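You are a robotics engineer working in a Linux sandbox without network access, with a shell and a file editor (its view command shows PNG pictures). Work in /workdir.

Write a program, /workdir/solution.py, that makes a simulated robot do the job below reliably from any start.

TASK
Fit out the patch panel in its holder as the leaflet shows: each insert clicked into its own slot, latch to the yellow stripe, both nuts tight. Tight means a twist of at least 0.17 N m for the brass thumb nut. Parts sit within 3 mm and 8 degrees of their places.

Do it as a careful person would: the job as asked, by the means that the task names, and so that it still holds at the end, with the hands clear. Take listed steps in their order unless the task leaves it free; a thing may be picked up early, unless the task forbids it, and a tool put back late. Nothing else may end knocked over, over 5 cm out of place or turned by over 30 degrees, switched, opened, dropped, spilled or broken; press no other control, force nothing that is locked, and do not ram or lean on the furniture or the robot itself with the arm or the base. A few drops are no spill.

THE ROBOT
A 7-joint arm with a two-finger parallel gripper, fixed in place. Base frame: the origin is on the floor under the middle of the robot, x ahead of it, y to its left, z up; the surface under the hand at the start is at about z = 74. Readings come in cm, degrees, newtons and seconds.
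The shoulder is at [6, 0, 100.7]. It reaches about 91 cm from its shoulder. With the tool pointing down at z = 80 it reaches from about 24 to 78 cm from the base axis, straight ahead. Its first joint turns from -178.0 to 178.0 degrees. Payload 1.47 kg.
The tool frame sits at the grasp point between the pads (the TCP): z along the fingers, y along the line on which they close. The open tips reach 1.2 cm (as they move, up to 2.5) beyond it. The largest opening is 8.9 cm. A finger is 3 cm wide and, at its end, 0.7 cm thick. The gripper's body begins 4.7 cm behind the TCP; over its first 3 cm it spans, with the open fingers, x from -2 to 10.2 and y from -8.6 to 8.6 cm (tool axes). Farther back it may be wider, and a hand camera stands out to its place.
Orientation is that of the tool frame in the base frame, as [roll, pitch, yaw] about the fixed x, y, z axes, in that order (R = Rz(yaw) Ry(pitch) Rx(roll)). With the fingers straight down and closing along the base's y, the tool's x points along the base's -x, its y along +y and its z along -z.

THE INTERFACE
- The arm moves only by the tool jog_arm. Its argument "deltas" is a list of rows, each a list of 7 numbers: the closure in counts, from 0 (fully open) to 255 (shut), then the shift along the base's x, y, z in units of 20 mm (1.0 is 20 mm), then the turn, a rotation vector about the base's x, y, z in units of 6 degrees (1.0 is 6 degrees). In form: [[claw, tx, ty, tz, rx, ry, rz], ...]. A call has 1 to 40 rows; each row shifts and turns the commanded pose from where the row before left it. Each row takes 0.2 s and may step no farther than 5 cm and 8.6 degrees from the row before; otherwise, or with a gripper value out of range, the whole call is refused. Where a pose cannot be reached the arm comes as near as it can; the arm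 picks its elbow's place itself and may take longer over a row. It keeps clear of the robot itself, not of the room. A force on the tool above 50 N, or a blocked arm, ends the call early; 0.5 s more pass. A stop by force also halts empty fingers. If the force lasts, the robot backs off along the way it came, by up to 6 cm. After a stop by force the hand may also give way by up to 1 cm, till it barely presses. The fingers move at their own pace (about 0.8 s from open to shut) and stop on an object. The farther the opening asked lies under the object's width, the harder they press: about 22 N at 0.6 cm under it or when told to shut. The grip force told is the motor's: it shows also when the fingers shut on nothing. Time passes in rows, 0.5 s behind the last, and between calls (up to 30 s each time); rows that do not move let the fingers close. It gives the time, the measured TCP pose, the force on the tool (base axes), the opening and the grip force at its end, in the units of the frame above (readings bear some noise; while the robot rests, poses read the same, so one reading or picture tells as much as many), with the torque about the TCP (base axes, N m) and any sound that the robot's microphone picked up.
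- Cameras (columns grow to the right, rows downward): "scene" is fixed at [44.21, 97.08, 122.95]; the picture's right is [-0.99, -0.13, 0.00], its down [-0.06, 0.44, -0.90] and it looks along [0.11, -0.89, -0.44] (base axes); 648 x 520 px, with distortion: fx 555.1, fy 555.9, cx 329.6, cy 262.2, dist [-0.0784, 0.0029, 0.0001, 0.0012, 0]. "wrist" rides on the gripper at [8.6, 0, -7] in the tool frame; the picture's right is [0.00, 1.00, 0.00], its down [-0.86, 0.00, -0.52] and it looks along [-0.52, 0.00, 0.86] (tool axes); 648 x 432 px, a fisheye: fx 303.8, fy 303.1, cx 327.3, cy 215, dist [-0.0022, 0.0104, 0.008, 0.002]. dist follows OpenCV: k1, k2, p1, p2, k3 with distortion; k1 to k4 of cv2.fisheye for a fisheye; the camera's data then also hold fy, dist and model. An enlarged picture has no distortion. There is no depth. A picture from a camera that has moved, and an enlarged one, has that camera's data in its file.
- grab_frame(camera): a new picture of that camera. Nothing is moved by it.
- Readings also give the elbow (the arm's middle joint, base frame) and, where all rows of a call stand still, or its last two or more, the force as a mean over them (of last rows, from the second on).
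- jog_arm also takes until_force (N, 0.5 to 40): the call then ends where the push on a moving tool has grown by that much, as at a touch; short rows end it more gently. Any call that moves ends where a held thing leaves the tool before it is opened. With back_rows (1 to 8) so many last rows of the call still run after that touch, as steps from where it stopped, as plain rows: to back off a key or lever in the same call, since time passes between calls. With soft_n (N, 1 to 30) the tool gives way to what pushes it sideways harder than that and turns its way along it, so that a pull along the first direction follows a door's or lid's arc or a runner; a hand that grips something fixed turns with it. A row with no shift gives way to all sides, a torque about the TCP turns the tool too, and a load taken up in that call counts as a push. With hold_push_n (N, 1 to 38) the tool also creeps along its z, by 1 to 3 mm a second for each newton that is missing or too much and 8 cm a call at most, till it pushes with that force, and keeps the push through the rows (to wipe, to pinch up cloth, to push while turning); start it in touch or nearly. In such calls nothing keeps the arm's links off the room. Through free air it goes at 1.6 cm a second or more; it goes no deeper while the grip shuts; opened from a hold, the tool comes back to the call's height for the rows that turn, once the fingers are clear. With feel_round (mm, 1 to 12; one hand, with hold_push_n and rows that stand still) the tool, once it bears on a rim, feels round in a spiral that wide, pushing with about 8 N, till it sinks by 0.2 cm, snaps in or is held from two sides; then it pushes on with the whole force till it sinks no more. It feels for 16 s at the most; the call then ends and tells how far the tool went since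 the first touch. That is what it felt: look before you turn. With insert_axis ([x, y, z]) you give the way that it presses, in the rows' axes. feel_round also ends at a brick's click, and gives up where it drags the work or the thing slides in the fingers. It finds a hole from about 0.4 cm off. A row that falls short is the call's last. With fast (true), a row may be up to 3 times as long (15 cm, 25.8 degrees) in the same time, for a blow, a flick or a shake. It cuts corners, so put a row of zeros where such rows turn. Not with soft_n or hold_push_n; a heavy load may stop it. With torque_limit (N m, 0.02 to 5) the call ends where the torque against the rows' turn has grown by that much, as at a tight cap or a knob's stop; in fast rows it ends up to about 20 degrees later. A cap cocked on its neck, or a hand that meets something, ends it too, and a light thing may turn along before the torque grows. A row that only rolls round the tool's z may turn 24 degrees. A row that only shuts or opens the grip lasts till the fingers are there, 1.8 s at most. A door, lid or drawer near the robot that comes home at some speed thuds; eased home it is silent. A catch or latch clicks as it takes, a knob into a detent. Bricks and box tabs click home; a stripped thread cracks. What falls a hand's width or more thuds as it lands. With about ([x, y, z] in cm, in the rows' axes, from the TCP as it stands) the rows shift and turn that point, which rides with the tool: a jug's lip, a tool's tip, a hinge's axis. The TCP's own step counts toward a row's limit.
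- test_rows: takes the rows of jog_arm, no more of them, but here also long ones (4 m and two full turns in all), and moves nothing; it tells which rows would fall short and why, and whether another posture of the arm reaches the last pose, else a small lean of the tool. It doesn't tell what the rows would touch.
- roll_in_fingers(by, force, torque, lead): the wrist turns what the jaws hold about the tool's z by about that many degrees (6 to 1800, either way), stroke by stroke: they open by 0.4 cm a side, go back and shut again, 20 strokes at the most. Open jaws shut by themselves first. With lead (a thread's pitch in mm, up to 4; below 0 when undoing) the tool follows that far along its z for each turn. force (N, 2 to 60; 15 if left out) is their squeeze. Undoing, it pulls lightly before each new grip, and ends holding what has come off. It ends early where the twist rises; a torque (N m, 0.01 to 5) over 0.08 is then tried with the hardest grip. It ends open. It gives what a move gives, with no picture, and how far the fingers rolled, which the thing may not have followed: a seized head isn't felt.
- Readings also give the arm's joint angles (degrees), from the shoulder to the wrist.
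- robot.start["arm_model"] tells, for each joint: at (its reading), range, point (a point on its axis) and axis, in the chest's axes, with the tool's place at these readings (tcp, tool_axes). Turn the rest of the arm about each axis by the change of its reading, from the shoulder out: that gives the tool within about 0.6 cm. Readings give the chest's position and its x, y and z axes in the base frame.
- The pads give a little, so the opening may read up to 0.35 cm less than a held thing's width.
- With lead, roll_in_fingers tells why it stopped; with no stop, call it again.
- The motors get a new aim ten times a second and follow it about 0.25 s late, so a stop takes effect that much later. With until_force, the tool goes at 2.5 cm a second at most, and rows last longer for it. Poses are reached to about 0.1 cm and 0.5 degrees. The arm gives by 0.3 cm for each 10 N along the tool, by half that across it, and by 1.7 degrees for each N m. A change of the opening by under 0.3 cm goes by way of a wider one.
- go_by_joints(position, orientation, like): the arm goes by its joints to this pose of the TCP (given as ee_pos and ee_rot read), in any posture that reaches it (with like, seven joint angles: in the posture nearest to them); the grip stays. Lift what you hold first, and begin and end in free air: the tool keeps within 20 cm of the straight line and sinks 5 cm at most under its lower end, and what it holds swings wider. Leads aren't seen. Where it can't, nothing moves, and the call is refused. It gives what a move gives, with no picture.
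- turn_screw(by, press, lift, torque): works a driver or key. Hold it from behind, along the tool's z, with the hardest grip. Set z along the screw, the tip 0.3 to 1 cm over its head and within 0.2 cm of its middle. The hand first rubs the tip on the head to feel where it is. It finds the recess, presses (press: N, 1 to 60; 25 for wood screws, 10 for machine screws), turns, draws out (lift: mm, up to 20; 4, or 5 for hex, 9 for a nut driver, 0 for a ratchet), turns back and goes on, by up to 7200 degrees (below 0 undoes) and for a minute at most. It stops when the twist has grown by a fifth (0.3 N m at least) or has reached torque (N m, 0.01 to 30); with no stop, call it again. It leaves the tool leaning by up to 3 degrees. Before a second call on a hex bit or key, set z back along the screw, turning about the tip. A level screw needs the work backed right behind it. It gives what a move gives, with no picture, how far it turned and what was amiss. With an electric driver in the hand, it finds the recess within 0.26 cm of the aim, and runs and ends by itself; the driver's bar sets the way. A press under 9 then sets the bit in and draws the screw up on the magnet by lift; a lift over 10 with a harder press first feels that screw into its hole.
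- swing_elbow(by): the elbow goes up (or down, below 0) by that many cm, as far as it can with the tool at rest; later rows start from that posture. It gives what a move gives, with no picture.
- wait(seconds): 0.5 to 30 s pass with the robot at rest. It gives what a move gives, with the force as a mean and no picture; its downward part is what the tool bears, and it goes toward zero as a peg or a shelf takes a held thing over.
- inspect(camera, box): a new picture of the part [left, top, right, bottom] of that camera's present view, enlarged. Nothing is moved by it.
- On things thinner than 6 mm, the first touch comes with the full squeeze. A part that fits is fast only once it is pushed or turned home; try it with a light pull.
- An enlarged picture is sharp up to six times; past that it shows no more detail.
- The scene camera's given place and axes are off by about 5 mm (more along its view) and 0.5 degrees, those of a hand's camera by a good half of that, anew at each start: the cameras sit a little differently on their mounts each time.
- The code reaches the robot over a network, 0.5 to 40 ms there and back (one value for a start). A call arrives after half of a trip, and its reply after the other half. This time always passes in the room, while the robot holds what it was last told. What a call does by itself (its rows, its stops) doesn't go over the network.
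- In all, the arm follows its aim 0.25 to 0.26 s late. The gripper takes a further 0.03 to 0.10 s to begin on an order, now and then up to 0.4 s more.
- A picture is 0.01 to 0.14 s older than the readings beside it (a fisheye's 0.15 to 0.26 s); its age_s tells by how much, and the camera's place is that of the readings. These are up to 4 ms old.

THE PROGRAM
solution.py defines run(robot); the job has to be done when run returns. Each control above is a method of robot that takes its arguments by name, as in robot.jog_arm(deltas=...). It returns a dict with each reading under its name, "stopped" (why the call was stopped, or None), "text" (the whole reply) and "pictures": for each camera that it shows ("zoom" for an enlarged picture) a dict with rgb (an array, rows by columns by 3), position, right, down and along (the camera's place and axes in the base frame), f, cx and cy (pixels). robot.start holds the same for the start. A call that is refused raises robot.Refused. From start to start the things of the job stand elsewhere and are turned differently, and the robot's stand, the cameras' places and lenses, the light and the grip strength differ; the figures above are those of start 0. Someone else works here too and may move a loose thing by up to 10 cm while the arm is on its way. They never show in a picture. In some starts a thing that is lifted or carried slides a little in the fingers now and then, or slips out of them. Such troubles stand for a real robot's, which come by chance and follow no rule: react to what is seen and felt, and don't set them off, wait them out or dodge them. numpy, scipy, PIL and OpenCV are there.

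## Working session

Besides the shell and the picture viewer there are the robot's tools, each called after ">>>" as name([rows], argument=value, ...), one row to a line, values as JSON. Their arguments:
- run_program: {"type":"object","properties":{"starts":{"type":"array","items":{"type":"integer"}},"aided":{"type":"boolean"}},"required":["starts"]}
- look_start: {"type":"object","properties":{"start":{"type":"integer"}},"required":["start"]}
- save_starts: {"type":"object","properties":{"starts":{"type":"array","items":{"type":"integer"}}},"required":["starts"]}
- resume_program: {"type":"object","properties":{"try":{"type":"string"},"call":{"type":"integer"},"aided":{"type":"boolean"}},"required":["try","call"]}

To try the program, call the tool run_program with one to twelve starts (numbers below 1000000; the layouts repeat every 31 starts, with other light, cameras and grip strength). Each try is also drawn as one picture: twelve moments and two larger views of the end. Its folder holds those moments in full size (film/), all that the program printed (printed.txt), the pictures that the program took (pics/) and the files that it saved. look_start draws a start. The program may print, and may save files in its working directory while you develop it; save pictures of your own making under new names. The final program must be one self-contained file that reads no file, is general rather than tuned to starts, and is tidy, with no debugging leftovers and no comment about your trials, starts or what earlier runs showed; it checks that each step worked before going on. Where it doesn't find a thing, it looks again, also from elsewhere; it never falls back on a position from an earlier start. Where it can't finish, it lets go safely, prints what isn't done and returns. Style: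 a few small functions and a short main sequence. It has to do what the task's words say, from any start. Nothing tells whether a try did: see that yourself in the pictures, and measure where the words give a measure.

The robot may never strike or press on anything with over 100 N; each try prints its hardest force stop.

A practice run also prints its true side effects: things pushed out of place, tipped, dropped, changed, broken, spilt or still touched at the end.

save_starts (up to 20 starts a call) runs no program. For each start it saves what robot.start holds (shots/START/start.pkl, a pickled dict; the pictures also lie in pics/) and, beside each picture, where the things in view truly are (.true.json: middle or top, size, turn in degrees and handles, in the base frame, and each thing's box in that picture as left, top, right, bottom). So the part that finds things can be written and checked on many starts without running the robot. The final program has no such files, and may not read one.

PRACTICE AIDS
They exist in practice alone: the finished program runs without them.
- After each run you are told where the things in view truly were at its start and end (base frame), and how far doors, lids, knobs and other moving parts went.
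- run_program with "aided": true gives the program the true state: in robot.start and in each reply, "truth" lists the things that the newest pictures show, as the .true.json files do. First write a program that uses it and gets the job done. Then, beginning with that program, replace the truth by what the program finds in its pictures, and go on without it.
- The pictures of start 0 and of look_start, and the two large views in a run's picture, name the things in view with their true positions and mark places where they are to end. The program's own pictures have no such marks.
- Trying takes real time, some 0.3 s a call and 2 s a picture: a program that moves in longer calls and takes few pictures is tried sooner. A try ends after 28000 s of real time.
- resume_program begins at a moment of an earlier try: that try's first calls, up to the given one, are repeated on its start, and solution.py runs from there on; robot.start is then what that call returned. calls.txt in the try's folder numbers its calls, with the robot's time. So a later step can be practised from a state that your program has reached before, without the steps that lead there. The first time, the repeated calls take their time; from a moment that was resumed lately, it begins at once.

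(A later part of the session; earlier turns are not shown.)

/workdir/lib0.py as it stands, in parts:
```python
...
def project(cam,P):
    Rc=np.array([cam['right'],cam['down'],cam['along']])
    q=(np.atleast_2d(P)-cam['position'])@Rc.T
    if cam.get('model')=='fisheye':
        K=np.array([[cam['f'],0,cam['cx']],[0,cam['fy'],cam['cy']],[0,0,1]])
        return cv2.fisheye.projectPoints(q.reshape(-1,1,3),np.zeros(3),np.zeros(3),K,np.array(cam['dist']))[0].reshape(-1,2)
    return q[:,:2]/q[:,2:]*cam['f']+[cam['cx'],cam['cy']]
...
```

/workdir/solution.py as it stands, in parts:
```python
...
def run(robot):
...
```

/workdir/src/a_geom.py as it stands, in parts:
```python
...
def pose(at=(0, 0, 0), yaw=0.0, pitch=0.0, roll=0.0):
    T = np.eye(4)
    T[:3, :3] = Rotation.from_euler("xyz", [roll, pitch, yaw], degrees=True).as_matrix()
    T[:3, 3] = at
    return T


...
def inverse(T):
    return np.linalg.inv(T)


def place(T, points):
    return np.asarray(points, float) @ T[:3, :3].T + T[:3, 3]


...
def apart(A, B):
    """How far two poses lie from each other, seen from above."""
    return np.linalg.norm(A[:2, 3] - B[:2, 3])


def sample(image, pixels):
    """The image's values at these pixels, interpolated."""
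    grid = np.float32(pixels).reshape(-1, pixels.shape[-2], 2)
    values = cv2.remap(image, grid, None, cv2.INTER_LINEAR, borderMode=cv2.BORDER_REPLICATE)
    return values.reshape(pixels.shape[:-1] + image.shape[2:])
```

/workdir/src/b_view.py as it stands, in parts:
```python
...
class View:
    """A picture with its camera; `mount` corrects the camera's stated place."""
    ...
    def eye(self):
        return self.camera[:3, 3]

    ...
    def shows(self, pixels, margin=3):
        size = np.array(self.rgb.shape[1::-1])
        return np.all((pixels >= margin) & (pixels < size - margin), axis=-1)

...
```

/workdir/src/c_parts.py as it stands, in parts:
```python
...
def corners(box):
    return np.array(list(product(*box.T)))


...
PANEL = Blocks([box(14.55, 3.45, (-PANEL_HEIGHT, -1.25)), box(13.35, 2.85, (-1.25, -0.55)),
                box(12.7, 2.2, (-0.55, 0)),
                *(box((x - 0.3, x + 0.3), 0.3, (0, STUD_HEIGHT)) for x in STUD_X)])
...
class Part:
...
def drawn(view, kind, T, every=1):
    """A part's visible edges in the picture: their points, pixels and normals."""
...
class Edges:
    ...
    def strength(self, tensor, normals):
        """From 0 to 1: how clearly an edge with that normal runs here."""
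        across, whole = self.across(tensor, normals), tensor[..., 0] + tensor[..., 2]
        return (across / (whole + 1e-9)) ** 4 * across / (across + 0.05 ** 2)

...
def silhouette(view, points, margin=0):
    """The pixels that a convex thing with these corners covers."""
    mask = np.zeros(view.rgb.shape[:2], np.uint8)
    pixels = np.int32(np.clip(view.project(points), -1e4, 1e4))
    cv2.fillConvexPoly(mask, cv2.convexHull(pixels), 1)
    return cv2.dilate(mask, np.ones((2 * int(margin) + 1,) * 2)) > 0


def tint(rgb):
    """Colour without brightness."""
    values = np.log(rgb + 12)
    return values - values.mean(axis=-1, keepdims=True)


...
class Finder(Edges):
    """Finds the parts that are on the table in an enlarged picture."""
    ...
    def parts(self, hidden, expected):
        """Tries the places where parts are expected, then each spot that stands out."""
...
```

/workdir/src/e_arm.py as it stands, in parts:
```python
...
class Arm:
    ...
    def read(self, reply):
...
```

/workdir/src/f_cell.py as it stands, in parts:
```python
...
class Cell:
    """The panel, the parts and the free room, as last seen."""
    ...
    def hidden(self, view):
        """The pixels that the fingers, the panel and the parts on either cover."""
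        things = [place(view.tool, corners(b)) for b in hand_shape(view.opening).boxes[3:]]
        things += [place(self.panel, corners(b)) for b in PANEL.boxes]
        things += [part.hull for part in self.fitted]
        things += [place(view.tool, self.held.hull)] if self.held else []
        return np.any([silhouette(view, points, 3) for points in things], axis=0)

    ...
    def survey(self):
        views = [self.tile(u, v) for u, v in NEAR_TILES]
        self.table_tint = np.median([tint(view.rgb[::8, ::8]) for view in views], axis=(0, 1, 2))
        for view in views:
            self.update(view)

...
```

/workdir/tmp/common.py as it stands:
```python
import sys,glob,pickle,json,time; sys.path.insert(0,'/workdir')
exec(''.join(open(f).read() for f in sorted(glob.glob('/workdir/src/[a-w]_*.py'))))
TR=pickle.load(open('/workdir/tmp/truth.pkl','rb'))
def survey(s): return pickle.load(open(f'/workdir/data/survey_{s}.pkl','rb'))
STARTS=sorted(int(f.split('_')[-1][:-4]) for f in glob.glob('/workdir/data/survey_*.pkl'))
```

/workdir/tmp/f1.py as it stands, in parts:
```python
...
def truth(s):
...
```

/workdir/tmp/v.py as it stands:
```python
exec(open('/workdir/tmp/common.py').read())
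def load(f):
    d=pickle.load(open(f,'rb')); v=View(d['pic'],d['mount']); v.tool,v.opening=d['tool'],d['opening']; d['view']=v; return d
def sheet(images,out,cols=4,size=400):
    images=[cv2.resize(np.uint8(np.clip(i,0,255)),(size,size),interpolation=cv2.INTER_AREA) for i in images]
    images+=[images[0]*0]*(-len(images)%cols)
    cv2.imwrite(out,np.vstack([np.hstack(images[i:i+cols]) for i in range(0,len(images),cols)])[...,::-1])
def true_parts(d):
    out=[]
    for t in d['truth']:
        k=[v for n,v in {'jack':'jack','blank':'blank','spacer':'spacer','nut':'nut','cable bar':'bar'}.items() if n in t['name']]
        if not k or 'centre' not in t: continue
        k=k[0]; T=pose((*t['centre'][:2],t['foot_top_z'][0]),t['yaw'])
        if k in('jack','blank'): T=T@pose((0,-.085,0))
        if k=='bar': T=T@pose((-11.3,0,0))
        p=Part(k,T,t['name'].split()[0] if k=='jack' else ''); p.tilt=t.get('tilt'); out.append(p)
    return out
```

```bash
cd /workdir
mkdir -p data/r15; for s in 1 2 8 23; do for f in runs/015_start$s/v*.pkl; do n=$(basename $f); k=$((10#${n:1:4})); if [ $s = 1 -o $s = 8 -o $k -lt 500 ]; then cp $f data/r15/s${s}_$n; fi; done; done; ls data/r15 | wc -l
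cat > tmp/f3.py <<'E'
exec(open('tmp/v.py').read())
exec(open('tmp/f1.py').read().split("\n",1)[1].split("if __name__")[0])
class A: pass
def cell_of(d):
    c=Cell(None,d['panel']); c.fitted=[Part(*p) for p in d.get('fitted',[])]; c.held=d.get('held') and Part(*d['held']); return c
def feats(F,p,hidden):
    v=F.view; _,px,n=drawn(v,p.kind,p.pose); sh=v.shows(px); r=F.strength(sample(F.tensor,px[sh]),n[sh]); n=n[sh]
    M=lambda w:(n*w[:,None]).T@n
    import scipy.linalg as sl
    weak=sl.eigh(M(r),M(r*0+1),eigvals_only=True)[0]
    inside=silhouette(v,p.hull); ring=silhouette(v,p.hull,.7*F.scale)&~silhouette(v,p.hull,.2*F.scale)&~hidden
    return dict(match=p.match,weak=weak,ring=F.bare[ring].mean() if ring.any() else 0,inside=1-F.bare[inside].mean(),scale=F.scale)
def job(j):
    out=[]
    if j[0]=='survey':
        s=j[1]; d=survey(s); t0=np.median([tint(np.float32(p['rgb'][::8,::8])) for p in d['tiles']],axis=(0,1,2)); T=truth(s); items=[]
        for p in d['tiles']:
            v=View(p,d['mount']); v.tool=v.stated@inverse(pose())@np.eye(4); items.append((v,dict(panel=d['panel'],tint=t0),T,None))
    else:
        d=load(j[1]); items=[(d['view'],d,true_parts(d),1)]
        items[0][2].extend([Part('bar',p.pose@pose((22.6,0,0),180)) for p in items[0][2] if p.kind=='bar'])
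    for v,d,T,full in items:
        c=cell_of(d); F=Finder(v,c.table,d['tint'])
        hid=c.hidden(v) if full else np.any([silhouette(v,place(c.panel,corners(b)),3) for b in PANEL.boxes],axis=0)
        for p in F.parts(hid,[]):
            ok=any(apart(q.pose,p.pose)<.45 and q.name==p.name for q in T)
            ctr=v.project(p.hull if p.kind!='bar' else p.pose[None,:3,3]).mean(0).astype(int); h=int(2.6*F.scale)
            crop=cv2.getRectSubPix(np.uint8(v.rgb),(2*h,2*h),tuple(map(float,ctr)))
            out.append(dict(job=j,name=p.name,ok=ok,uv=place(inverse(c.panel),p.middle)[:2].round(),crop=cv2.resize(crop,(128,128),interpolation=cv2.INTER_AREA),**feats(F,p,hid)))
    return out
if __name__=='__main__':
    from multiprocessing import Pool
    cv2.setNumThreads(1)
    jobs=[('survey',s) for s in STARTS]+[('look',f) for f in sorted(glob.glob('data/r15/*look.pkl'))]
    R=sum(Pool(2).map(job,jobs,1),[]); pickle.dump(R,open('tmp/finds.pkl','wb'))
E
time timeout 570 python tmp/f3.py
```

```text
149
real	9m30.021s
user	0m0.909s
sys	0m0.205s
```

```bash
cd /workdir && pkill -f tmp/f3.py; cat > tmp/prof.py <<'E'
exec(open('tmp/f3.py').read().split("if __name__")[0])
import cProfile,pstats
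fs=sorted(glob.glob('data/r15/s1_*look.pkl'))
cProfile.run("job(('look',fs[0])); job(('look',fs[3]))",'tmp/prof')
pstats.Stats('tmp/prof').sort_stats('cumtime').print_stats(22)
E
OMP_NUM_THREADS=1 OPENBLAS_NUM_THREADS=1 python tmp/prof.py | cut -c1-150 | head -36
```

```text
Traceback (most recent call last):
  File "/workdir/tmp/prof.py", line 1, in <module>
    exec(open('tmp/f3.py').read().split("if __name__")[0])
    ~~~~^^^^^^^^^^^^^^^^^^^^^^^^^^^^^^^^^^^^^^^^^^^^^^^^^^
  File "<string>", line 2
    exec(open('tmp/f1.py').read().split("\n",1)[1].split("
                                                         ^
SyntaxError: unterminated string literal (detected at line 2)
```

```bash
cd /workdir && sed -i '1s/.*/exec(open("tmp\/f3.py").read().rsplit("if __name__",1)[0])/' tmp/prof.py; export OMP_NUM_THREADS=1 OPENBLAS_NUM_THREADS=1; timeout 200 python tmp/prof.py | cut -c1-150 | head -36
```

```text
Mon Dec 21 19:35:13 2026    tmp/prof

         1584055 function calls (1582436 primitive calls) in 11.530 seconds

   Ordered by: cumulative time
   List reduced from 403 to 22 due to restriction <22>

   ncalls  tottime  percall  cumtime  percall filename:lineno(function)
        1    0.000    0.000   11.529   11.529 {built-in method builtins.exec}
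        1    0.006    0.006   11.529   11.529 <string>:1(<module>)
        2    0.003    0.002   11.524    5.762 <string>:13(job)
        2    0.003    0.001   10.417    5.208 <string>:475(parts)
       10    0.003    0.000   10.138    1.014 <string>:442(explain)
       60    0.086    0.001    6.551    0.109 <string>:421(fit)
       60    0.125    0.002    5.975    0.100 <string>:334(refine)
       50    1.391    0.028    3.552    0.071 <string>:403(search)
     6289    0.204    0.000    2.855    0.000 <string>:346(errors)
     1685    0.201    0.000    2.253    0.001 <string>:297(drawn)
```

```bash
cd /workdir && ls -la . src tmp data runs 2>/dev/null | head -150 && cat build.sh
```

```text
.:
total 116
drwxr-xr-x  9 agent agent  4096 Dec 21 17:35 .
drwxr-xr-x 22 root  root   4096 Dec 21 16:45 ..
-rw-r--r--  1 agent agent    48 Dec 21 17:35 .gitignore
-rwxr-xr-x  1 agent agent   394 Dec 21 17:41 build.sh
drwxr-xr-x  5 agent agent  4096 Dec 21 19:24 data
-rw-r--r--  1 agent agent  2143 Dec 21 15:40 dev.py
-rw-r--r--  1 agent agent  3006 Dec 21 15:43 lib0.py
drwxr-xr-x  2 agent agent  4096 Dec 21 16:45 pics
drwxr-xr-x 33 agent agent  4096 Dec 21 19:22 runs
-rw-r--r--  1 agent agent   681 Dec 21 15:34 sheet.py
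drwxr-xr-x 38 agent agent  4096 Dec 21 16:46 shots
-rw-r--r--  1 agent agent 55348 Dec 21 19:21 solution.py
drwxr-xr-x  2 agent agent  4096 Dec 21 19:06 src
drwxr-xr-x  3 agent agent  4096 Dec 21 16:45 start0
drwxr-xr-x  2 agent agent  4096 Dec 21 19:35 tmp

data:
total 224044
drwxr-xr-x 5 agent agent     4096 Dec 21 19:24 .
drwxr-xr-x 9 agent agent     4096 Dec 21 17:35 ..
drwxr-xr-x 2 agent agent     4096 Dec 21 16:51 hand
drwxr-xr-x 2 agent agent    12288 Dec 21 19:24 r15
drwxr-xr-x 2 agent agent     4096 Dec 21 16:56 s19
-rw-r--r-- 1 agent agent 17641539 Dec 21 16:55 survey_1.pkl
-rw-r--r-- 1 agent agent 17641539 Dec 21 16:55 survey_12.pkl
-rw-r--r-- 1 agent agent 17641539 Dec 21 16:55 survey_13.pkl
-rw-r--r-- 1 agent agent 17641539 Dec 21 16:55 survey_17.pkl
-rw-r--r-- 1 agent agent 17641539 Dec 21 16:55 survey_2.pkl
-rw-r--r-- 1 agent agent 17641539 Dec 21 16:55 survey_23.pkl
-rw-r--r-- 1 agent agent 17641539 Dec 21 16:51 survey_25.pkl
-rw-r--r-- 1 agent agent 17641539 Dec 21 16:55 survey_26.pkl
-rw-r--r-- 1 agent agent 17641539 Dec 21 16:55 survey_27.pkl
-rw-r--r-- 1 agent agent 17641539 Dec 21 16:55 survey_29.pkl
-rw-r--r-- 1 agent agent 17641539 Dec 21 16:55 survey_4.pkl
-rw-r--r-- 1 agent agent 17641539 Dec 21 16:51 survey_6.pkl
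-rw-r--r-- 1 agent agent 17641539 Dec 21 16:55 survey_8.pkl

runs:
total 132
drwxr-xr-x 33 agent agent 4096 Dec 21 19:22 .
drwxr-xr-x  9 agent agent 4096 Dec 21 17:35 ..
drwxr-xr-x  3 agent agent 4096 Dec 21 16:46 002_start1
drwxr-xr-x  3 agent agent 4096 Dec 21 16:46 004_start1
drwxr-xr-x  2 agent agent 4096 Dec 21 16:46 005_start1
drwxr-xr-x  2 agent agent 4096 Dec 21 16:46 006_start1
drwxr-xr-x  2 agent agent 4096 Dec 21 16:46 007_start1
drwxr-xr-x  2 agent agent 4096 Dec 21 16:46 008_start1
drwxr-xr-x  2 agent agent 4096 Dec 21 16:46 009_start1
drwxr-xr-x  2 agent agent 4096 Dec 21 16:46 010_start1
drwxr-xr-x  2 agent agent 4096 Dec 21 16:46 011_start1
drwxr-xr-x  4 agent agent 4096 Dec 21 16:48 012_start25
drwxr-xr-x  4 agent agent 4096 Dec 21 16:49 012_start6
drwxr-xr-x  4 agent agent 4096 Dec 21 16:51 013_start25
drwxr-xr-x  4 agent agent 4096 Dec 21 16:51 013_start6
drwxr-xr-x  4 agent agent 4096 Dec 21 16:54 014_start1
drwxr-xr-x  4 agent agent 4096 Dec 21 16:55 014_start12
drwxr-xr-x  4 agent agent 4096 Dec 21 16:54 014_start13
drwxr-xr-x  4 agent agent 4096 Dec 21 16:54 014_start17
drwxr-xr-x  4 agent agent 4096 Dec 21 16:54 014_start19
drwxr-xr-x  4 agent agent 4096 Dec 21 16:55 014_start2
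drwxr-xr-x  4 agent agent 4096 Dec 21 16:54 014_start23
drwxr-xr-x  4 agent agent 4096 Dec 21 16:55 014_start26
drwxr-xr-x  4 agent agent 4096 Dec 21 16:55 014_start27
drwxr-xr-x  4 agent agent 4096 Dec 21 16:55 014_start29
drwxr-xr-x  4 agent agent 4096 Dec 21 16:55 014_start4
drwxr-xr-x  4 agent agent 4096 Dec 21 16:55 014_start8
drwxr-xr-x  4 agent agent 4096 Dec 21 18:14 015_start1
drwxr-xr-x  4 agent agent 4096 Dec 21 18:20 015_start2
drwxr-xr-x  4 agent agent 4096 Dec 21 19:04 015_start23
drwxr-xr-x  4 agent agent 4096 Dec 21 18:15 015_start8
drwxr-xr-x  4 agent agent 4096 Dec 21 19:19 016_start1
drwxr-xr-x  4 agent agent 4096 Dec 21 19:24 017_start1

src:
total 92
drwxr-xr-x 2 agent agent  4096 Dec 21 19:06 .
drwxr-xr-x 9 agent agent  4096 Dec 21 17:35 ..
-rw-r--r-- 1 agent agent  3260 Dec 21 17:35 a_geom.py
-rw-r--r-- 1 agent agent  2333 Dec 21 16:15 b_view.py
-rw-r--r-- 1 agent agent 16124 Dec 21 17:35 c_parts.py
-rw-r--r-- 1 agent agent  4979 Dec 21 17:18 d_panel.py
-rw-r--r-- 1 agent agent  6570 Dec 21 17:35 e_arm.py
-rw-r--r-- 1 agent agent  8514 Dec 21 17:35 f_cell.py
-rw-r--r-- 1 agent agent  7300 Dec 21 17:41 g_pick.py
-rw-r--r-- 1 agent agent  5219 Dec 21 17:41 h_fit.py
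-rw-r--r-- 1 agent agent  2259 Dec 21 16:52 x_data.py
-rw-r--r-- 1 agent agent  4239 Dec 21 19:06 y_debug.py
-rw-r--r-- 1 agent agent  1039 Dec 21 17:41 z_main.py

tmp:
total 40396
drwxr-xr-x 2 agent agent    4096 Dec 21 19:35 .
drwxr-xr-x 9 agent agent    4096 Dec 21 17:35 ..
-rw-r--r-- 1 agent agent 2920391 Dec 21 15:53 a.png
-rw-r--r-- 1 agent agent 2363986 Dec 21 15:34 b.png
-rw-r--r-- 1 agent agent    3031 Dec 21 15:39 ba.py
-rw-r--r-- 1 agent agent     578 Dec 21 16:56 cal.py
-rw-r--r-- 1 agent agent    1228 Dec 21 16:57 cal2.py
-rw-r--r-- 1 agent agent     369 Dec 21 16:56 common.py
-rw-r--r-- 1 agent agent     902 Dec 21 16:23 digits.py
-rw-r--r-- 1 agent agent    1564 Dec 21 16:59 f1.py
-rw-r--r-- 1 agent agent    1871 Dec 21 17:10 f2.py
-rw-r--r-- 1 agent agent    2250 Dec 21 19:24 f3.py
-rw-r--r-- 1 agent agent     176 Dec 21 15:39 fix1.npy
-rw-r--r-- 1 agent agent     710 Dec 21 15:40 g.py
-rw-r--r-- 1 agent agent 4799888 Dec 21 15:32 leaf.png
-rw-r--r-- 1 agent agent     742 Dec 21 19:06 nutlog.py
-rw-r--r-- 1 agent agent 1635326 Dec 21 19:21 o.png
-rw-r--r-- 1 agent agent    1494 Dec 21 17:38 p1.py
-rw-r--r-- 1 agent agent    1474 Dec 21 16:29 panels.txt
-rw-r--r-- 1 agent agent   63730 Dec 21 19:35 prof
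-rw-r--r-- 1 agent agent     258 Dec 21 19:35 prof.py
-rw-r--r-- 1 agent agent    1013 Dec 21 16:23 reach.py
-rw-r--r-- 1 agent agent 1540353 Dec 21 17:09 s1.png
-rw-r--r-- 1 agent agent     487 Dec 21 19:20 s1.py
-rw-r--r-- 1 agent agent 2396152 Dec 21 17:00 s2.png
-rw-r--r-- 1 agent agent     820 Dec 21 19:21 s2.py
-rw-r--r-- 1 agent agent 4002271 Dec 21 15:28 sc0.png
-rw-r--r-- 1 agent agent 4053798 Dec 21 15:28 sc1.png
-rw-r--r-- 1 agent agent 4012768 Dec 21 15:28 sc2.png
-rw-r--r-- 1 agent agent 1868700 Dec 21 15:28 sc3.png
-rw-r--r-- 1 agent agent    1175 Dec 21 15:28 survey.py
-rw-r--r-- 1 agent agent   42831 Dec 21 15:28 survey.txt
-rw-r--r-- 1 agent agent     535 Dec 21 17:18 t1.py
-rw-r--r-- 1 agent agent     515 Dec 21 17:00 t2.py
-rw-r--r-- 1 agent agent    1013 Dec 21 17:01 t3.py
-rw-r--r-- 1 agent agent     607 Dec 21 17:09 t4.py
-rw-r--r-- 1 agent agent   77987 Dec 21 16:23 truth.pkl
-rw-r--r-- 1 agent agent    1000 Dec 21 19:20 v.py
-rw-r--r-- 1 agent agent 3363231 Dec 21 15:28 wr0.png
-rw-r--r-- 1 agent agent 3312816 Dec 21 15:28 wr1.png
-rw-r--r-- 1 agent agent 3289355 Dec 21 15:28 wr2.png
-rw-r--r-- 1 agent agent 1481621 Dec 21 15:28 wr3.png
#!/bin/bash
# usage: build.sh [final | extra files...]   (default: the program with the debug wrapper)
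cd /workdir
if [ "$1" = final ]; then cat src/[a-w]_*.py src/z_*.py > solution.py
else cat src/[a-w]_*.py src/z_*.py src/y_debug.py "$@" > solution.py; fi
python -c "import ast,sys;ast.parse(open('solution.py').read())" && wc -l solution.py
python -m pyflakes solution.py 2>/dev/null | head
```

```bash
cd /workdir && wc -l src/*.py && cat src/a_geom.py src/b_view.py
```

```text
  103 src/a_geom.py
   53 src/b_view.py
  344 src/c_parts.py
  114 src/d_panel.py
  152 src/e_arm.py
  173 src/f_cell.py
  170 src/g_pick.py
  136 src/h_fit.py
   33 src/x_data.py
   56 src/y_debug.py
   36 src/z_main.py
 1370 total
"""Fits out the keystone patch panel as its leaflet shows.

The hand camera finds the panel and is calibrated on the panel's print. Parts are found by
fitting edge models to enlarged pictures. Each part is looked at again before it is gripped
and once more in the fingers, right over its place. Lengths are in cm, angles in degrees.
"""
from contextlib import suppress
from dataclasses import dataclass, replace
from functools import lru_cache
from itertools import combinations, product

import cv2
import numpy as np
from scipy import ndimage
from scipy.optimize import least_squares
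from scipy.spatial.transform import Rotation

# The panel's frame lies in the middle of its top: x from slot 1 to slot 8, y to the stripe.
SLOT_X = 2.5 * np.arange(8) - 8.75
STUD_X = (-11.3, 11.3)
STUD_HEIGHT = 5.8
PANEL_HEIGHT = 2.2
STRIPE_END, STRIPE_NEAR, STRIPE_FAR = 10.0, 1.5, 1.9
# Each printed digit: its centroid from its slot's middle, and its area.
DIGITS = np.array([[0.034, -1.664, 0.19], [0.006, -1.676, 0.28], [0.006, -1.679, 0.26],
                   [0.021, -1.671, 0.27], [-0.002, -1.668, 0.29], [-0.008, -1.672, 0.32],
                   [-0.013, -1.607, 0.21], [-0.008, -1.661, 0.32]])
TABLE_ABOUT = 74.0

# The leaflet: each part in its turn, and where it sits on the panel (x, z).
INSERTS = (("red jack", 4), ("yellow jack", 2), ("blue jack", 1), ("orange jack", 8),
           ("white jack", 6), ("green jack", 5), ("blank", 3), ("blank", 7))
STEPS = ([(name, SLOT_X[slot - 1], -0.9) for name, slot in INSERTS]
         + [("spacer", x, 0.0) for x in STUD_X] + [("bar", STUD_X[0], 3.6)]
         + [("nut", x, 4.6) for x in STUD_X])

# The robot.
SHOULDER = np.array([6.0, 0.0, 100.7])
ARM_LENGTH, WRIST_OFFSET, TOOL_LENGTH = 63.9, 7.6, 24.7
CAMERA = np.array([8.6, 0, -7.0])
TIP = 2.53


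class Trouble(Exception):
    """A step did not work."""


# ---------------------------------------------------------------- poses

def pose(at=(0, 0, 0), yaw=0.0, pitch=0.0, roll=0.0):
    T = np.eye(4)
    T[:3, :3] = Rotation.from_euler("xyz", [roll, pitch, yaw], degrees=True).as_matrix()
    T[:3, 3] = at
    return T


def nudge(values):
    """The pose of a shift and a rotation vector."""
    T = pose(values[:3])
    T[:3, :3] = Rotation.from_rotvec(values[3:6], degrees=True).as_matrix()
    return T


def inverse(T):
    return np.linalg.inv(T)


def place(T, points):
    return np.asarray(points, float) @ T[:3, :3].T + T[:3, 3]


def raised(T, by):
    return pose((0, 0, by)) @ T


def turn_of(T):
    return Rotation.from_matrix(T[:3, :3]).as_rotvec(degrees=True)


def heading(vector):
    return np.degrees(np.arctan2(vector[1], vector[0]))


def wrapped(angle):
    return (angle + 180) % 360 - 180


def unit(vectors):
    return vectors / (np.linalg.norm(vectors, axis=-1, keepdims=True) + 1e-9)


def apart(A, B):
    """How far two poses lie from each other, seen from above."""
    return np.linalg.norm(A[:2, 3] - B[:2, 3])


def sample(image, pixels):
    """The image's values at these pixels, interpolated."""
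    grid = np.float32(pixels).reshape(-1, pixels.shape[-2], 2)
    values = cv2.remap(image, grid, None, cv2.INTER_LINEAR, borderMode=cv2.BORDER_REPLICATE)
    return values.reshape(pixels.shape[:-1] + image.shape[2:])


# ---------------------------------------------------------------- pictures

class View:
    """A picture with its camera; `mount` corrects the camera's stated place."""

    def __init__(self, picture, mount=np.eye(4)):
        self.data = picture
        self.rgb = np.float32(picture["rgb"])
        self.stated = pose(picture["position"])
        axes = np.transpose([picture["right"], picture["down"], picture["along"]])
        self.stated[:3, :3] = Rotation.from_matrix(axes).as_matrix()
        self.camera = self.stated @ mount

    @property
    def eye(self):
        return self.camera[:3, 3]

    def project(self, points, camera=None):
        data = self.data
        local = place(inverse(self.camera if camera is None else camera), points)
        flat = local[..., :2] / np.maximum(local[..., 2:], 1e-3)
        if data.get("model") == "fisheye":
            radius = np.linalg.norm(flat, axis=-1, keepdims=True) + 1e-9
            angle = np.arctan(radius)
            flat *= angle * np.polyval([*data["dist"][::-1], 1], angle ** 2) / radius
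        return flat * [data["f"], data.get("fy", data["f"])] + [data["cx"], data["cy"]]

    def ground(self, pixels, z):
        """Where the rays through these pixels of an enlarged picture meet the height z."""
        flat = (np.asarray(pixels, float) - [self.data["cx"], self.data["cy"]]) / self.data["f"]
        rays = np.insert(flat, 2, 1, axis=-1) @ self.camera[:3, :3].T
        return self.eye + rays * (z - self.eye[2]) / np.minimum(rays[..., 2:], -1e-3)

    def shows(self, pixels, margin=3):
        size = np.array(self.rgb.shape[1::-1])
        return np.all((pixels >= margin) & (pixels < size - margin), axis=-1)

    def scale(self, point):
        """Pixels to the cm at that point."""
        return self.data["f"] / place(inverse(self.camera), point)[2]

    def flatten(self, frame, xs, ys):
        """The picture as it lies on a grid in that frame's plane, and where it is shown."""
        points = np.stack([*np.meshgrid(xs, ys), np.zeros((len(ys), len(xs)))], axis=-1)
        pixels = self.project(place(frame, points))
        return sample(self.rgb, pixels), self.shows(pixels)


def yellowness(rgb):
    return (np.minimum(rgb[..., 0], 1.3 * rgb[..., 1]) - rgb[..., 2]
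            - 2 * np.maximum(rgb[..., 0] - 1.45 * rgb[..., 1], 0))
```

```bash
cd /workdir && cat src/c_parts.py
```

```text
# ---------------------------------------------------------------- the parts' shapes

SPACING = 0.12


def segment(a, b):
    """Points along an edge, each with the edge's direction; short edges get fewer."""
    a, b = np.array(a, float), np.array(b, float)
    length = np.linalg.norm(b - a)
    count = max(round(length * min(length, 1.1) / SPACING), 1)
    steps = (np.arange(count)[:, None] + 0.5) / count
    return np.stack([a + steps * (b - a), np.tile(unit(b - a), (count, 1))], axis=1)


def circle(radius, z, x=0.0):
    angles = np.arange(0, 2 * np.pi, SPACING / radius)
    cos, sin = np.cos(angles), np.sin(angles)
    return np.stack([np.c_[x + radius * cos, radius * sin, z + 0 * cos],
                     np.c_[-sin, cos, 0 * cos]], axis=1)


def box(x, y, z):
    """A box's two corners; a single number is a half width."""
    return np.transpose([(-span, span) if np.isscalar(span) else span for span in (x, y, z)])


def corners(box):
    return np.array(list(product(*box.T)))


class Blocks:
    """A shape made of boxes."""

    def __init__(self, boxes, rings=()):
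        self.boxes = np.array(boxes)
        self.hull = np.concatenate([corners(b) for b in boxes])
        edges = [segment(a, b) for block in boxes for a, b in combinations(corners(block), 2)
                 if np.sum(a != b) == 1]
        self.edges = np.concatenate(edges + list(rings))
        self.dots = self.edges[::4, 0]

    def outline(self, eye, every):
        """The edges that are seen from that point."""
        points = self.edges[::every, :1]
        rays = eye - points + 1e-9
        near = (self.boxes[:, 0] + 0.01 - points) / rays
        far = (self.boxes[:, 1] - 0.01 - points) / rays
        enter, leave = np.minimum(near, far).max(axis=-1), np.maximum(near, far).min(axis=-1)
        return self.edges[::every][~np.any((enter < leave) & (leave > 0), axis=1)]


class Tube:
    """A round shape with a hole along its z."""

    def __init__(self, radius, hole, height):
        self.radius, self.height = radius, height
        self.ends = [(circle(radius, z), circle(hole, z)) for z in (0, height)]
        self.hull = np.concatenate([rim[:, 0] for rim, _ in self.ends])
        self.boxes = np.array([box(radius, radius, (0, height))])
        self.dots = np.concatenate([circle(radius, z)[::4, 0] for z in np.linspace(0, height, 5)])

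    def outline(self, eye, every):
        edges = []
        for (rim, hole), facing in zip(self.ends, (eye[2] < 0, eye[2] > self.height)):
            edges += [rim, hole] if facing else [rim[rim[:, 0, :2] @ eye[:2] > self.radius ** 2]]
        spread = np.arccos(min(self.radius / np.hypot(*eye[:2]), 1))
        for angle in np.arctan2(eye[1], eye[0]) + (np.array([-spread, spread]) if spread else []):
            x, y = self.radius * np.cos(angle), self.radius * np.sin(angle)
            edges.append(segment((x, y, 0), (x, y, self.height)))
        return np.concatenate(edges)[::every]


# Each part stands on its origin; an insert's latch is at +y; the bar's origin is one hole.
NOSE = box(0.735, 0.815, (0, 0.9))
TEETH = [box(x, (y - 0.165, y + 0.165), (2.6, 3.3))
         for x in ((-0.83, -0.35), (0.35, 0.83)) for y in 0.41 * np.arange(-2, 3)]
SHAPES = {
    "jack": Blocks([NOSE, box(0.85, 1.05, (0.9, 2.6)), box(0.4, (1.05, 1.22), (0.9, 2.1)), *TEETH]),
    "blank": Blocks([NOSE, box(0.85, 1.05, (0.9, 1.2)), box(0.4, (1.05, 1.22), (0.9, 1.2)),
                     box(0.7, 0.6, (1.2, 2.5))]),
    "spacer": Tube(0.7, 0.37, 3.6),
    "nut": Tube(1.2, 0.33, 1.4),
    "bar": Blocks([box((-1, 23.6), 0.7, (0, 1))], [circle(0.35, 1, x) for x in (0, 22.6)]),
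}
PANEL = Blocks([box(14.55, 3.45, (-PANEL_HEIGHT, -1.25)), box(13.35, 2.85, (-1.25, -0.55)),
                box(12.7, 2.2, (-0.55, 0)),
                *(box((x - 0.3, x + 0.3), 0.3, (0, STUD_HEIGHT)) for x in STUD_X)])


@lru_cache
def hand_shape(opening):
    """The hand in the tool's frame: its body, its camera, a box, and then the fingers."""
    tip = np.interp(opening, (2.3, 3.7, 5.4, 8.9), (TIP, 2.46, 2.23, 1.24))
    boxes = [box(2.6, 5.2, (-15, -4.2)), box((2.6, 10.8), 1.5, (-10.5, -6.2)),
             box((-5.7, -2.6), 2.5, (-12, -8))]
    for x, thick, low, high in ((1.5, 0.7, 0, 4.2), (0.85, 1.45, 0.95, 4.2),
                                (1.5, 3, 4.2, 6.5), (1.5, 5, 5.8, 9)):
        y = np.array([0, thick]) + opening / 2
        boxes += [box(x, side, (tip - high, tip - low)) for side in (y, -y[::-1])]
    return Blocks(boxes)


def gap(shape, T, points):
    """The least distance from a shape at that pose to any of the points."""
    local = place(inverse(T), points)[:, None]
    outside = np.maximum(shape.boxes[:, 0] - local, local - shape.boxes[:, 1]).clip(0)
    return np.sqrt(np.sum(outside ** 2, axis=-1).min(initial=99))


@dataclass(eq=False)
class Part:
    kind: str
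    pose: np.ndarray
    colour: str = ""
    match: float = 0.0
    weight: float = 0.0
    sureness: float = 0.0

    @property
    def name(self):
        return f"{self.colour} jack" if self.kind == "jack" else self.kind

    @property
    def shape(self):
        return SHAPES[self.kind]

    @property
    def hull(self):
        return place(self.pose, self.shape.hull)

    @property
    def middle(self):
        return (self.hull.min(axis=0) + self.hull.max(axis=0)) / 2

    def moved(self, T):
        return replace(self, pose=T @ self.pose)


# ---------------------------------------------------------------- finding the parts

def drawn(view, kind, T, every=1):
    """A part's visible edges in the picture: their points, pixels and normals."""
    edges = SHAPES[kind].outline(place(inverse(T), view.eye), every)
    pixels = view.project(place(T, edges[:, 0]))
    along = view.project(place(T, edges[:, 0] + 0.01 * edges[:, 1])) - pixels
    keep = np.linalg.norm(along, axis=-1) > 0.003 * view.scale(T[:3, 3])
    return edges[keep, 0], pixels[keep], unit(along[keep, ::-1] * (-1, 1))


class Edges:
    """The sharp edges of a picture; soft shadows are left out."""

    def __init__(self, view, blur):
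        self.view = view
        image = np.log(view.rgb + 12)
        image = cv2.GaussianBlur(image, (0, 0), blur) - cv2.GaussianBlur(image, (0, 0), 3 * blur)
        x, y = (cv2.Sobel(image, -1, *order) * blur / 2 for order in ((1, 0), (0, 1)))
        self.tensor = np.stack([x * x, x * y, y * y], axis=-1).mean(axis=2)

    @staticmethod
    def across(tensor, normals):
        x, y = normals[..., 0], normals[..., 1]
        return tensor[..., 0] * x * x + 2 * tensor[..., 1] * x * y + tensor[..., 2] * y * y

    def strength(self, tensor, normals):
        """From 0 to 1: how clearly an edge with that normal runs here."""
        across, whole = self.across(tensor, normals), tensor[..., 0] + tensor[..., 2]
        return (across / (whole + 1e-9)) ** 4 * across / (across + 0.05 ** 2)

    def rate(self, kind, T):
        """How clearly each visible edge point of a part shows."""
        _, pixels, normals = drawn(self.view, kind, T)
        shown = self.view.shows(pixels)
        if shown.sum() < 30:
            return np.zeros(30)
        return self.strength(sample(self.tensor, pixels[shown]), normals[shown])

    def refine(self, kind, T, moved, count, reaches):
        """Pulls a part's edges onto the picture's; moved(T, x) makes `count` changes to T."""
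        scale = self.view.scale(T[:3, 3])
        for reach in reaches:
            points, pixels, normals = drawn(self.view, kind, T)
            steps = np.linspace(-reach, reach, 21) * scale
            line = sample(self.tensor, pixels[:, None] + steps[:, None] * normals[:, None])
            clear = self.strength(line, normals[:, None]) * self.view.shows(pixels)[:, None]
            peaks = clear * self.across(line, normals[:, None]) ** 0.25
            best = (peaks * np.exp(-0.5 * (steps / steps[-1]) ** 2)).argmax(axis=1)
            weights = clear[np.arange(len(best)), best] * (best % 20 > 0)

            def errors(x):
                shifts = self.view.project(place(moved(T, x), points)) - pixels
                misses = np.sum(shifts * normals, axis=1) - steps[best]
                return np.r_[weights * misses / (0.3 * steps[-1]), 0.3 * x]

            T = moved(T, least_squares(errors, np.zeros(count), loss="cauchy", max_nfev=8).x)
        return T


def on_table(T, x):
    """T shifted on the table and turned about its origin (x[2] in tens of degrees)."""
    return pose(T[:3, 3] + (x[0], x[1], 0), 10 * x[2]) @ pose(-T[:3, 3]) @ T


def silhouette(view, points, margin=0):
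    """The pixels that a convex thing with these corners covers."""
    mask = np.zeros(view.rgb.shape[:2], np.uint8)
    pixels = np.int32(np.clip(view.project(points), -1e4, 1e4))
    cv2.fillConvexPoly(mask, cv2.convexHull(pixels), 1)
    return cv2.dilate(mask, np.ones((2 * int(margin) + 1,) * 2)) > 0


def tint(rgb):
    """Colour without brightness."""
    values = np.log(rgb + 12)
    return values - values.mean(axis=-1, keepdims=True)


def colour_name(tints):
    """The colour of the more colourful half of these tints, taken against the table's."""
    strengths = np.linalg.norm(tints, axis=-1)
    red, green, blue = np.median(tints[strengths >= np.median(strengths)], axis=0)
    hue, strength = heading((2 * red - green - blue, 3 ** 0.5 * (green - blue))), np.median(strengths)
    if np.linalg.norm((red, green, blue)) < 0.17:
        return "white" if strength > 0.04 else "grey"
    return min(HUES, key=lambda name: abs(wrapped(HUES[name] - hue)))


class Finder(Edges):
    """Finds the parts that are on the table in an enlarged picture."""

    def __init__(self, view, table, table_tint):
        self.table = table
        self.scale = view.scale(view.ground(np.divide(view.rgb.shape[1::-1], 2), table))
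        super().__init__(view, max(self.scale / 24, 0.9))
        self.tints = tint(cv2.GaussianBlur(view.rgb, (0, 0), 2)) - table_tint
        self.bare = np.linalg.norm(self.tints, axis=-1) < 0.04
        odd = cv2.morphologyEx(np.uint8(~self.bare), cv2.MORPH_CLOSE, np.ones((5, 5)))
        core = cv2.distanceTransform(odd, cv2.DIST_L2, 5) > 2.5 * self.scale
        near = cv2.distanceTransform(np.uint8(~core), cv2.DIST_L2, 5) < 3.4 * self.scale
        self.clutter = cv2.dilate(odd * near, np.ones((9, 9))) > 0
        angles = np.arange(12) * np.pi / 12
        slack = np.ones((2 * round(0.05 * self.scale) + 1,) * 2)
        self.maps = np.stack([
            cv2.blur(cv2.dilate(self.strength(self.tensor, normal), slack), (3, 3)) - 0.4
            for normal in np.float32(np.c_[np.cos(angles), np.sin(angles)])])

    def search(self, kind, pixel, stance, yaws):
        """For each yaw, the place around the pixel where that kind of part fits best."""
        view, found = self.view, []
        shifts = np.round(np.arange(-12, 13) * 0.1 * self.scale).astype(int)
        height = 0.6 * Part(kind, stance).hull[:, 2].max()
        origin = view.ground(pixel, self.table + height) - (0, 0, height)
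        for yaw in yaws:
            points, pixels, normals = drawn(view, kind, pose(origin, yaw) @ stance, 2)
            pixels, normals = pixels[points[:, 0] < 3.5], normals[points[:, 0] < 3.5]
            bins = np.round(np.arctan2(*normals.T[::-1]) * 12 / np.pi).astype(int) % 12
            columns, rows = np.round(pixels.T).astype(int)[..., None] + shifts
            rows, columns = rows.clip(0, len(view.rgb) - 1), columns.clip(0, len(view.rgb[0]) - 1)
            total = self.maps[bins[:, None, None], rows[:, :, None], columns[:, None]].sum(axis=0)
            row, column = np.unravel_index(total.argmax(), total.shape)
            at = view.ground(view.project(origin) + shifts[[column, row]], self.table)
            found.append((total.max(), pose(at, yaw) @ stance))
        return sorted(found, key=lambda fit: -fit[0])

    def fit(self, kind, T):
        """The part of that kind that fits best near T."""
        if kind == "bar":
            T = max((T @ pose(yaw=turn) for turn in np.arange(-8, 8, 0.4)),
                    key=lambda T: self.rate(kind, T).sum())
        part = Part(kind, self.refine(kind, T, on_table, 3, (0.25, 0.15, 0.1, 0.07)))
        rates = self.rate(kind, part.pose)
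        part.match, part.weight = rates.mean(), np.sum(rates - 0.3)
        part.colour = colour_name(self.tints[silhouette(self.view, part.hull)])
        return part

    def plausible(self, part):
        view = self.view
        if part.kind == "bar":
            pixels = view.project(place(part.pose, [(0, 0, 1), (0.75, 0, 1), (-0.7, 0, 1)]))
            hole, *rim = sample(view.rgb, pixels).sum(axis=-1)
            whole = view.shows(pixels).all() and hole < 0.75 * min(rim)
        else:
            whole = view.shows(view.project(part.hull), 0).all()
        return whole and part.colour in COLOURS[part.kind] and part.match > LEAST_MATCH[part.kind]

    def explain(self, pixel):
        """The part that explains the edges around the pixel best, if any does."""
        fits = []
        for kind in SHAPES:
            found = self.search(kind, pixel, np.eye(4), SEARCH_YAWS[kind])
            for total, T in found[:6 if kind == "jack" else 1]:
                if total > 8 and self.view.shows(self.view.project(T[:3, 3])):
                    fits.append(self.fit(kind, T))
        best = max(filter(self.plausible, fits), key=lambda part: part.weight, default=None)
        return self.latch_side(best) if best and best.kind in ("jack", "blank") else best

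    def latch_side(self, part):
        """The insert, turned so that its latch lies where the edges show it."""
        turned = part.pose @ pose(yaw=180)
        lead = part.weight - np.sum(self.rate(part.kind, turned) - 0.3)
        return replace(part, pose=part.pose if lead > 0 else turned, sureness=abs(lead))

    def could_see(self, part, hidden):
        """Whether a part, or the bar's end, would lie in plain view."""
        dots = part.shape.dots
        pixels = self.view.project(place(part.pose, dots[dots[:, 0] < 2]))
        return self.view.shows(pixels).all() and sample(np.float32(hidden), pixels).mean() < 0.3

    def clearest_spot(self, hidden, tried):
        """The small spot that has most edges all round, if there is one."""
        whole = self.tensor[..., :1] + self.tensor[..., 2:]
        edges = self.tensor / (whole + 0.06 ** 2) * (whole > 0.03 ** 2) * ~hidden[..., None]
        small = cv2.resize(edges, None, fx=0.25, fy=0.25, interpolation=cv2.INTER_AREA)
        xx, xy, yy = cv2.split(cv2.GaussianBlur(small, (0, 0), 0.17 * self.scale))
        spots = ((xx + yy) / 2 - np.hypot((xx - yy) / 2, xy)) * (tried[::4, ::4] == 0)
        row, column = np.unravel_index(spots.argmax(), spots.shape)
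        return 4 * np.array([column, row]) + 2 if spots.max() > 0.05 else None

    def parts(self, hidden, expected):
        """Tries the places where parts are expected, then each spot that stands out."""
        hints = [self.view.project(part.pose[:3, 3] + (0, 0, 0.6) if part.kind == "bar" else part.middle)
                 for part in expected]
        hidden, found = hidden | self.clutter, []
        tried = np.zeros(hidden.shape, np.uint8)
        for _ in range(25):
            pixel = hints.pop() if hints else self.clearest_spot(hidden, tried)
            if pixel is None:
                break
            part = self.explain(pixel)
            cv2.circle(tried, np.int32(pixel).tolist(), int(self.scale), 1, -1)
            if part and all(np.linalg.norm(part.middle - p.middle) > 1.3 for p in found):
                hidden |= silhouette(self.view, part.hull, 0.2 * self.scale)
                found.append(part)
        return found


SEARCH_YAWS = {"jack": range(0, 180, 6), "blank": range(0, 180, 6), "spacer": [0], "nut": [0],
               "bar": range(0, 360, 6)}
LEAST_MATCH = {"jack": 0.38, "blank": 0.47, "spacer": 0.47, "nut": 0.55, "bar": 0.5}
HUES = {"red": 3, "orange": 32, "yellow": 50, "green": 110, "blue": 220}
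COLOURS = {"jack": ["white", *HUES], "blank": ["grey"], "spacer": ["white"],
           "nut": ["yellow", "orange"], "bar": ["grey", "white"]}
```

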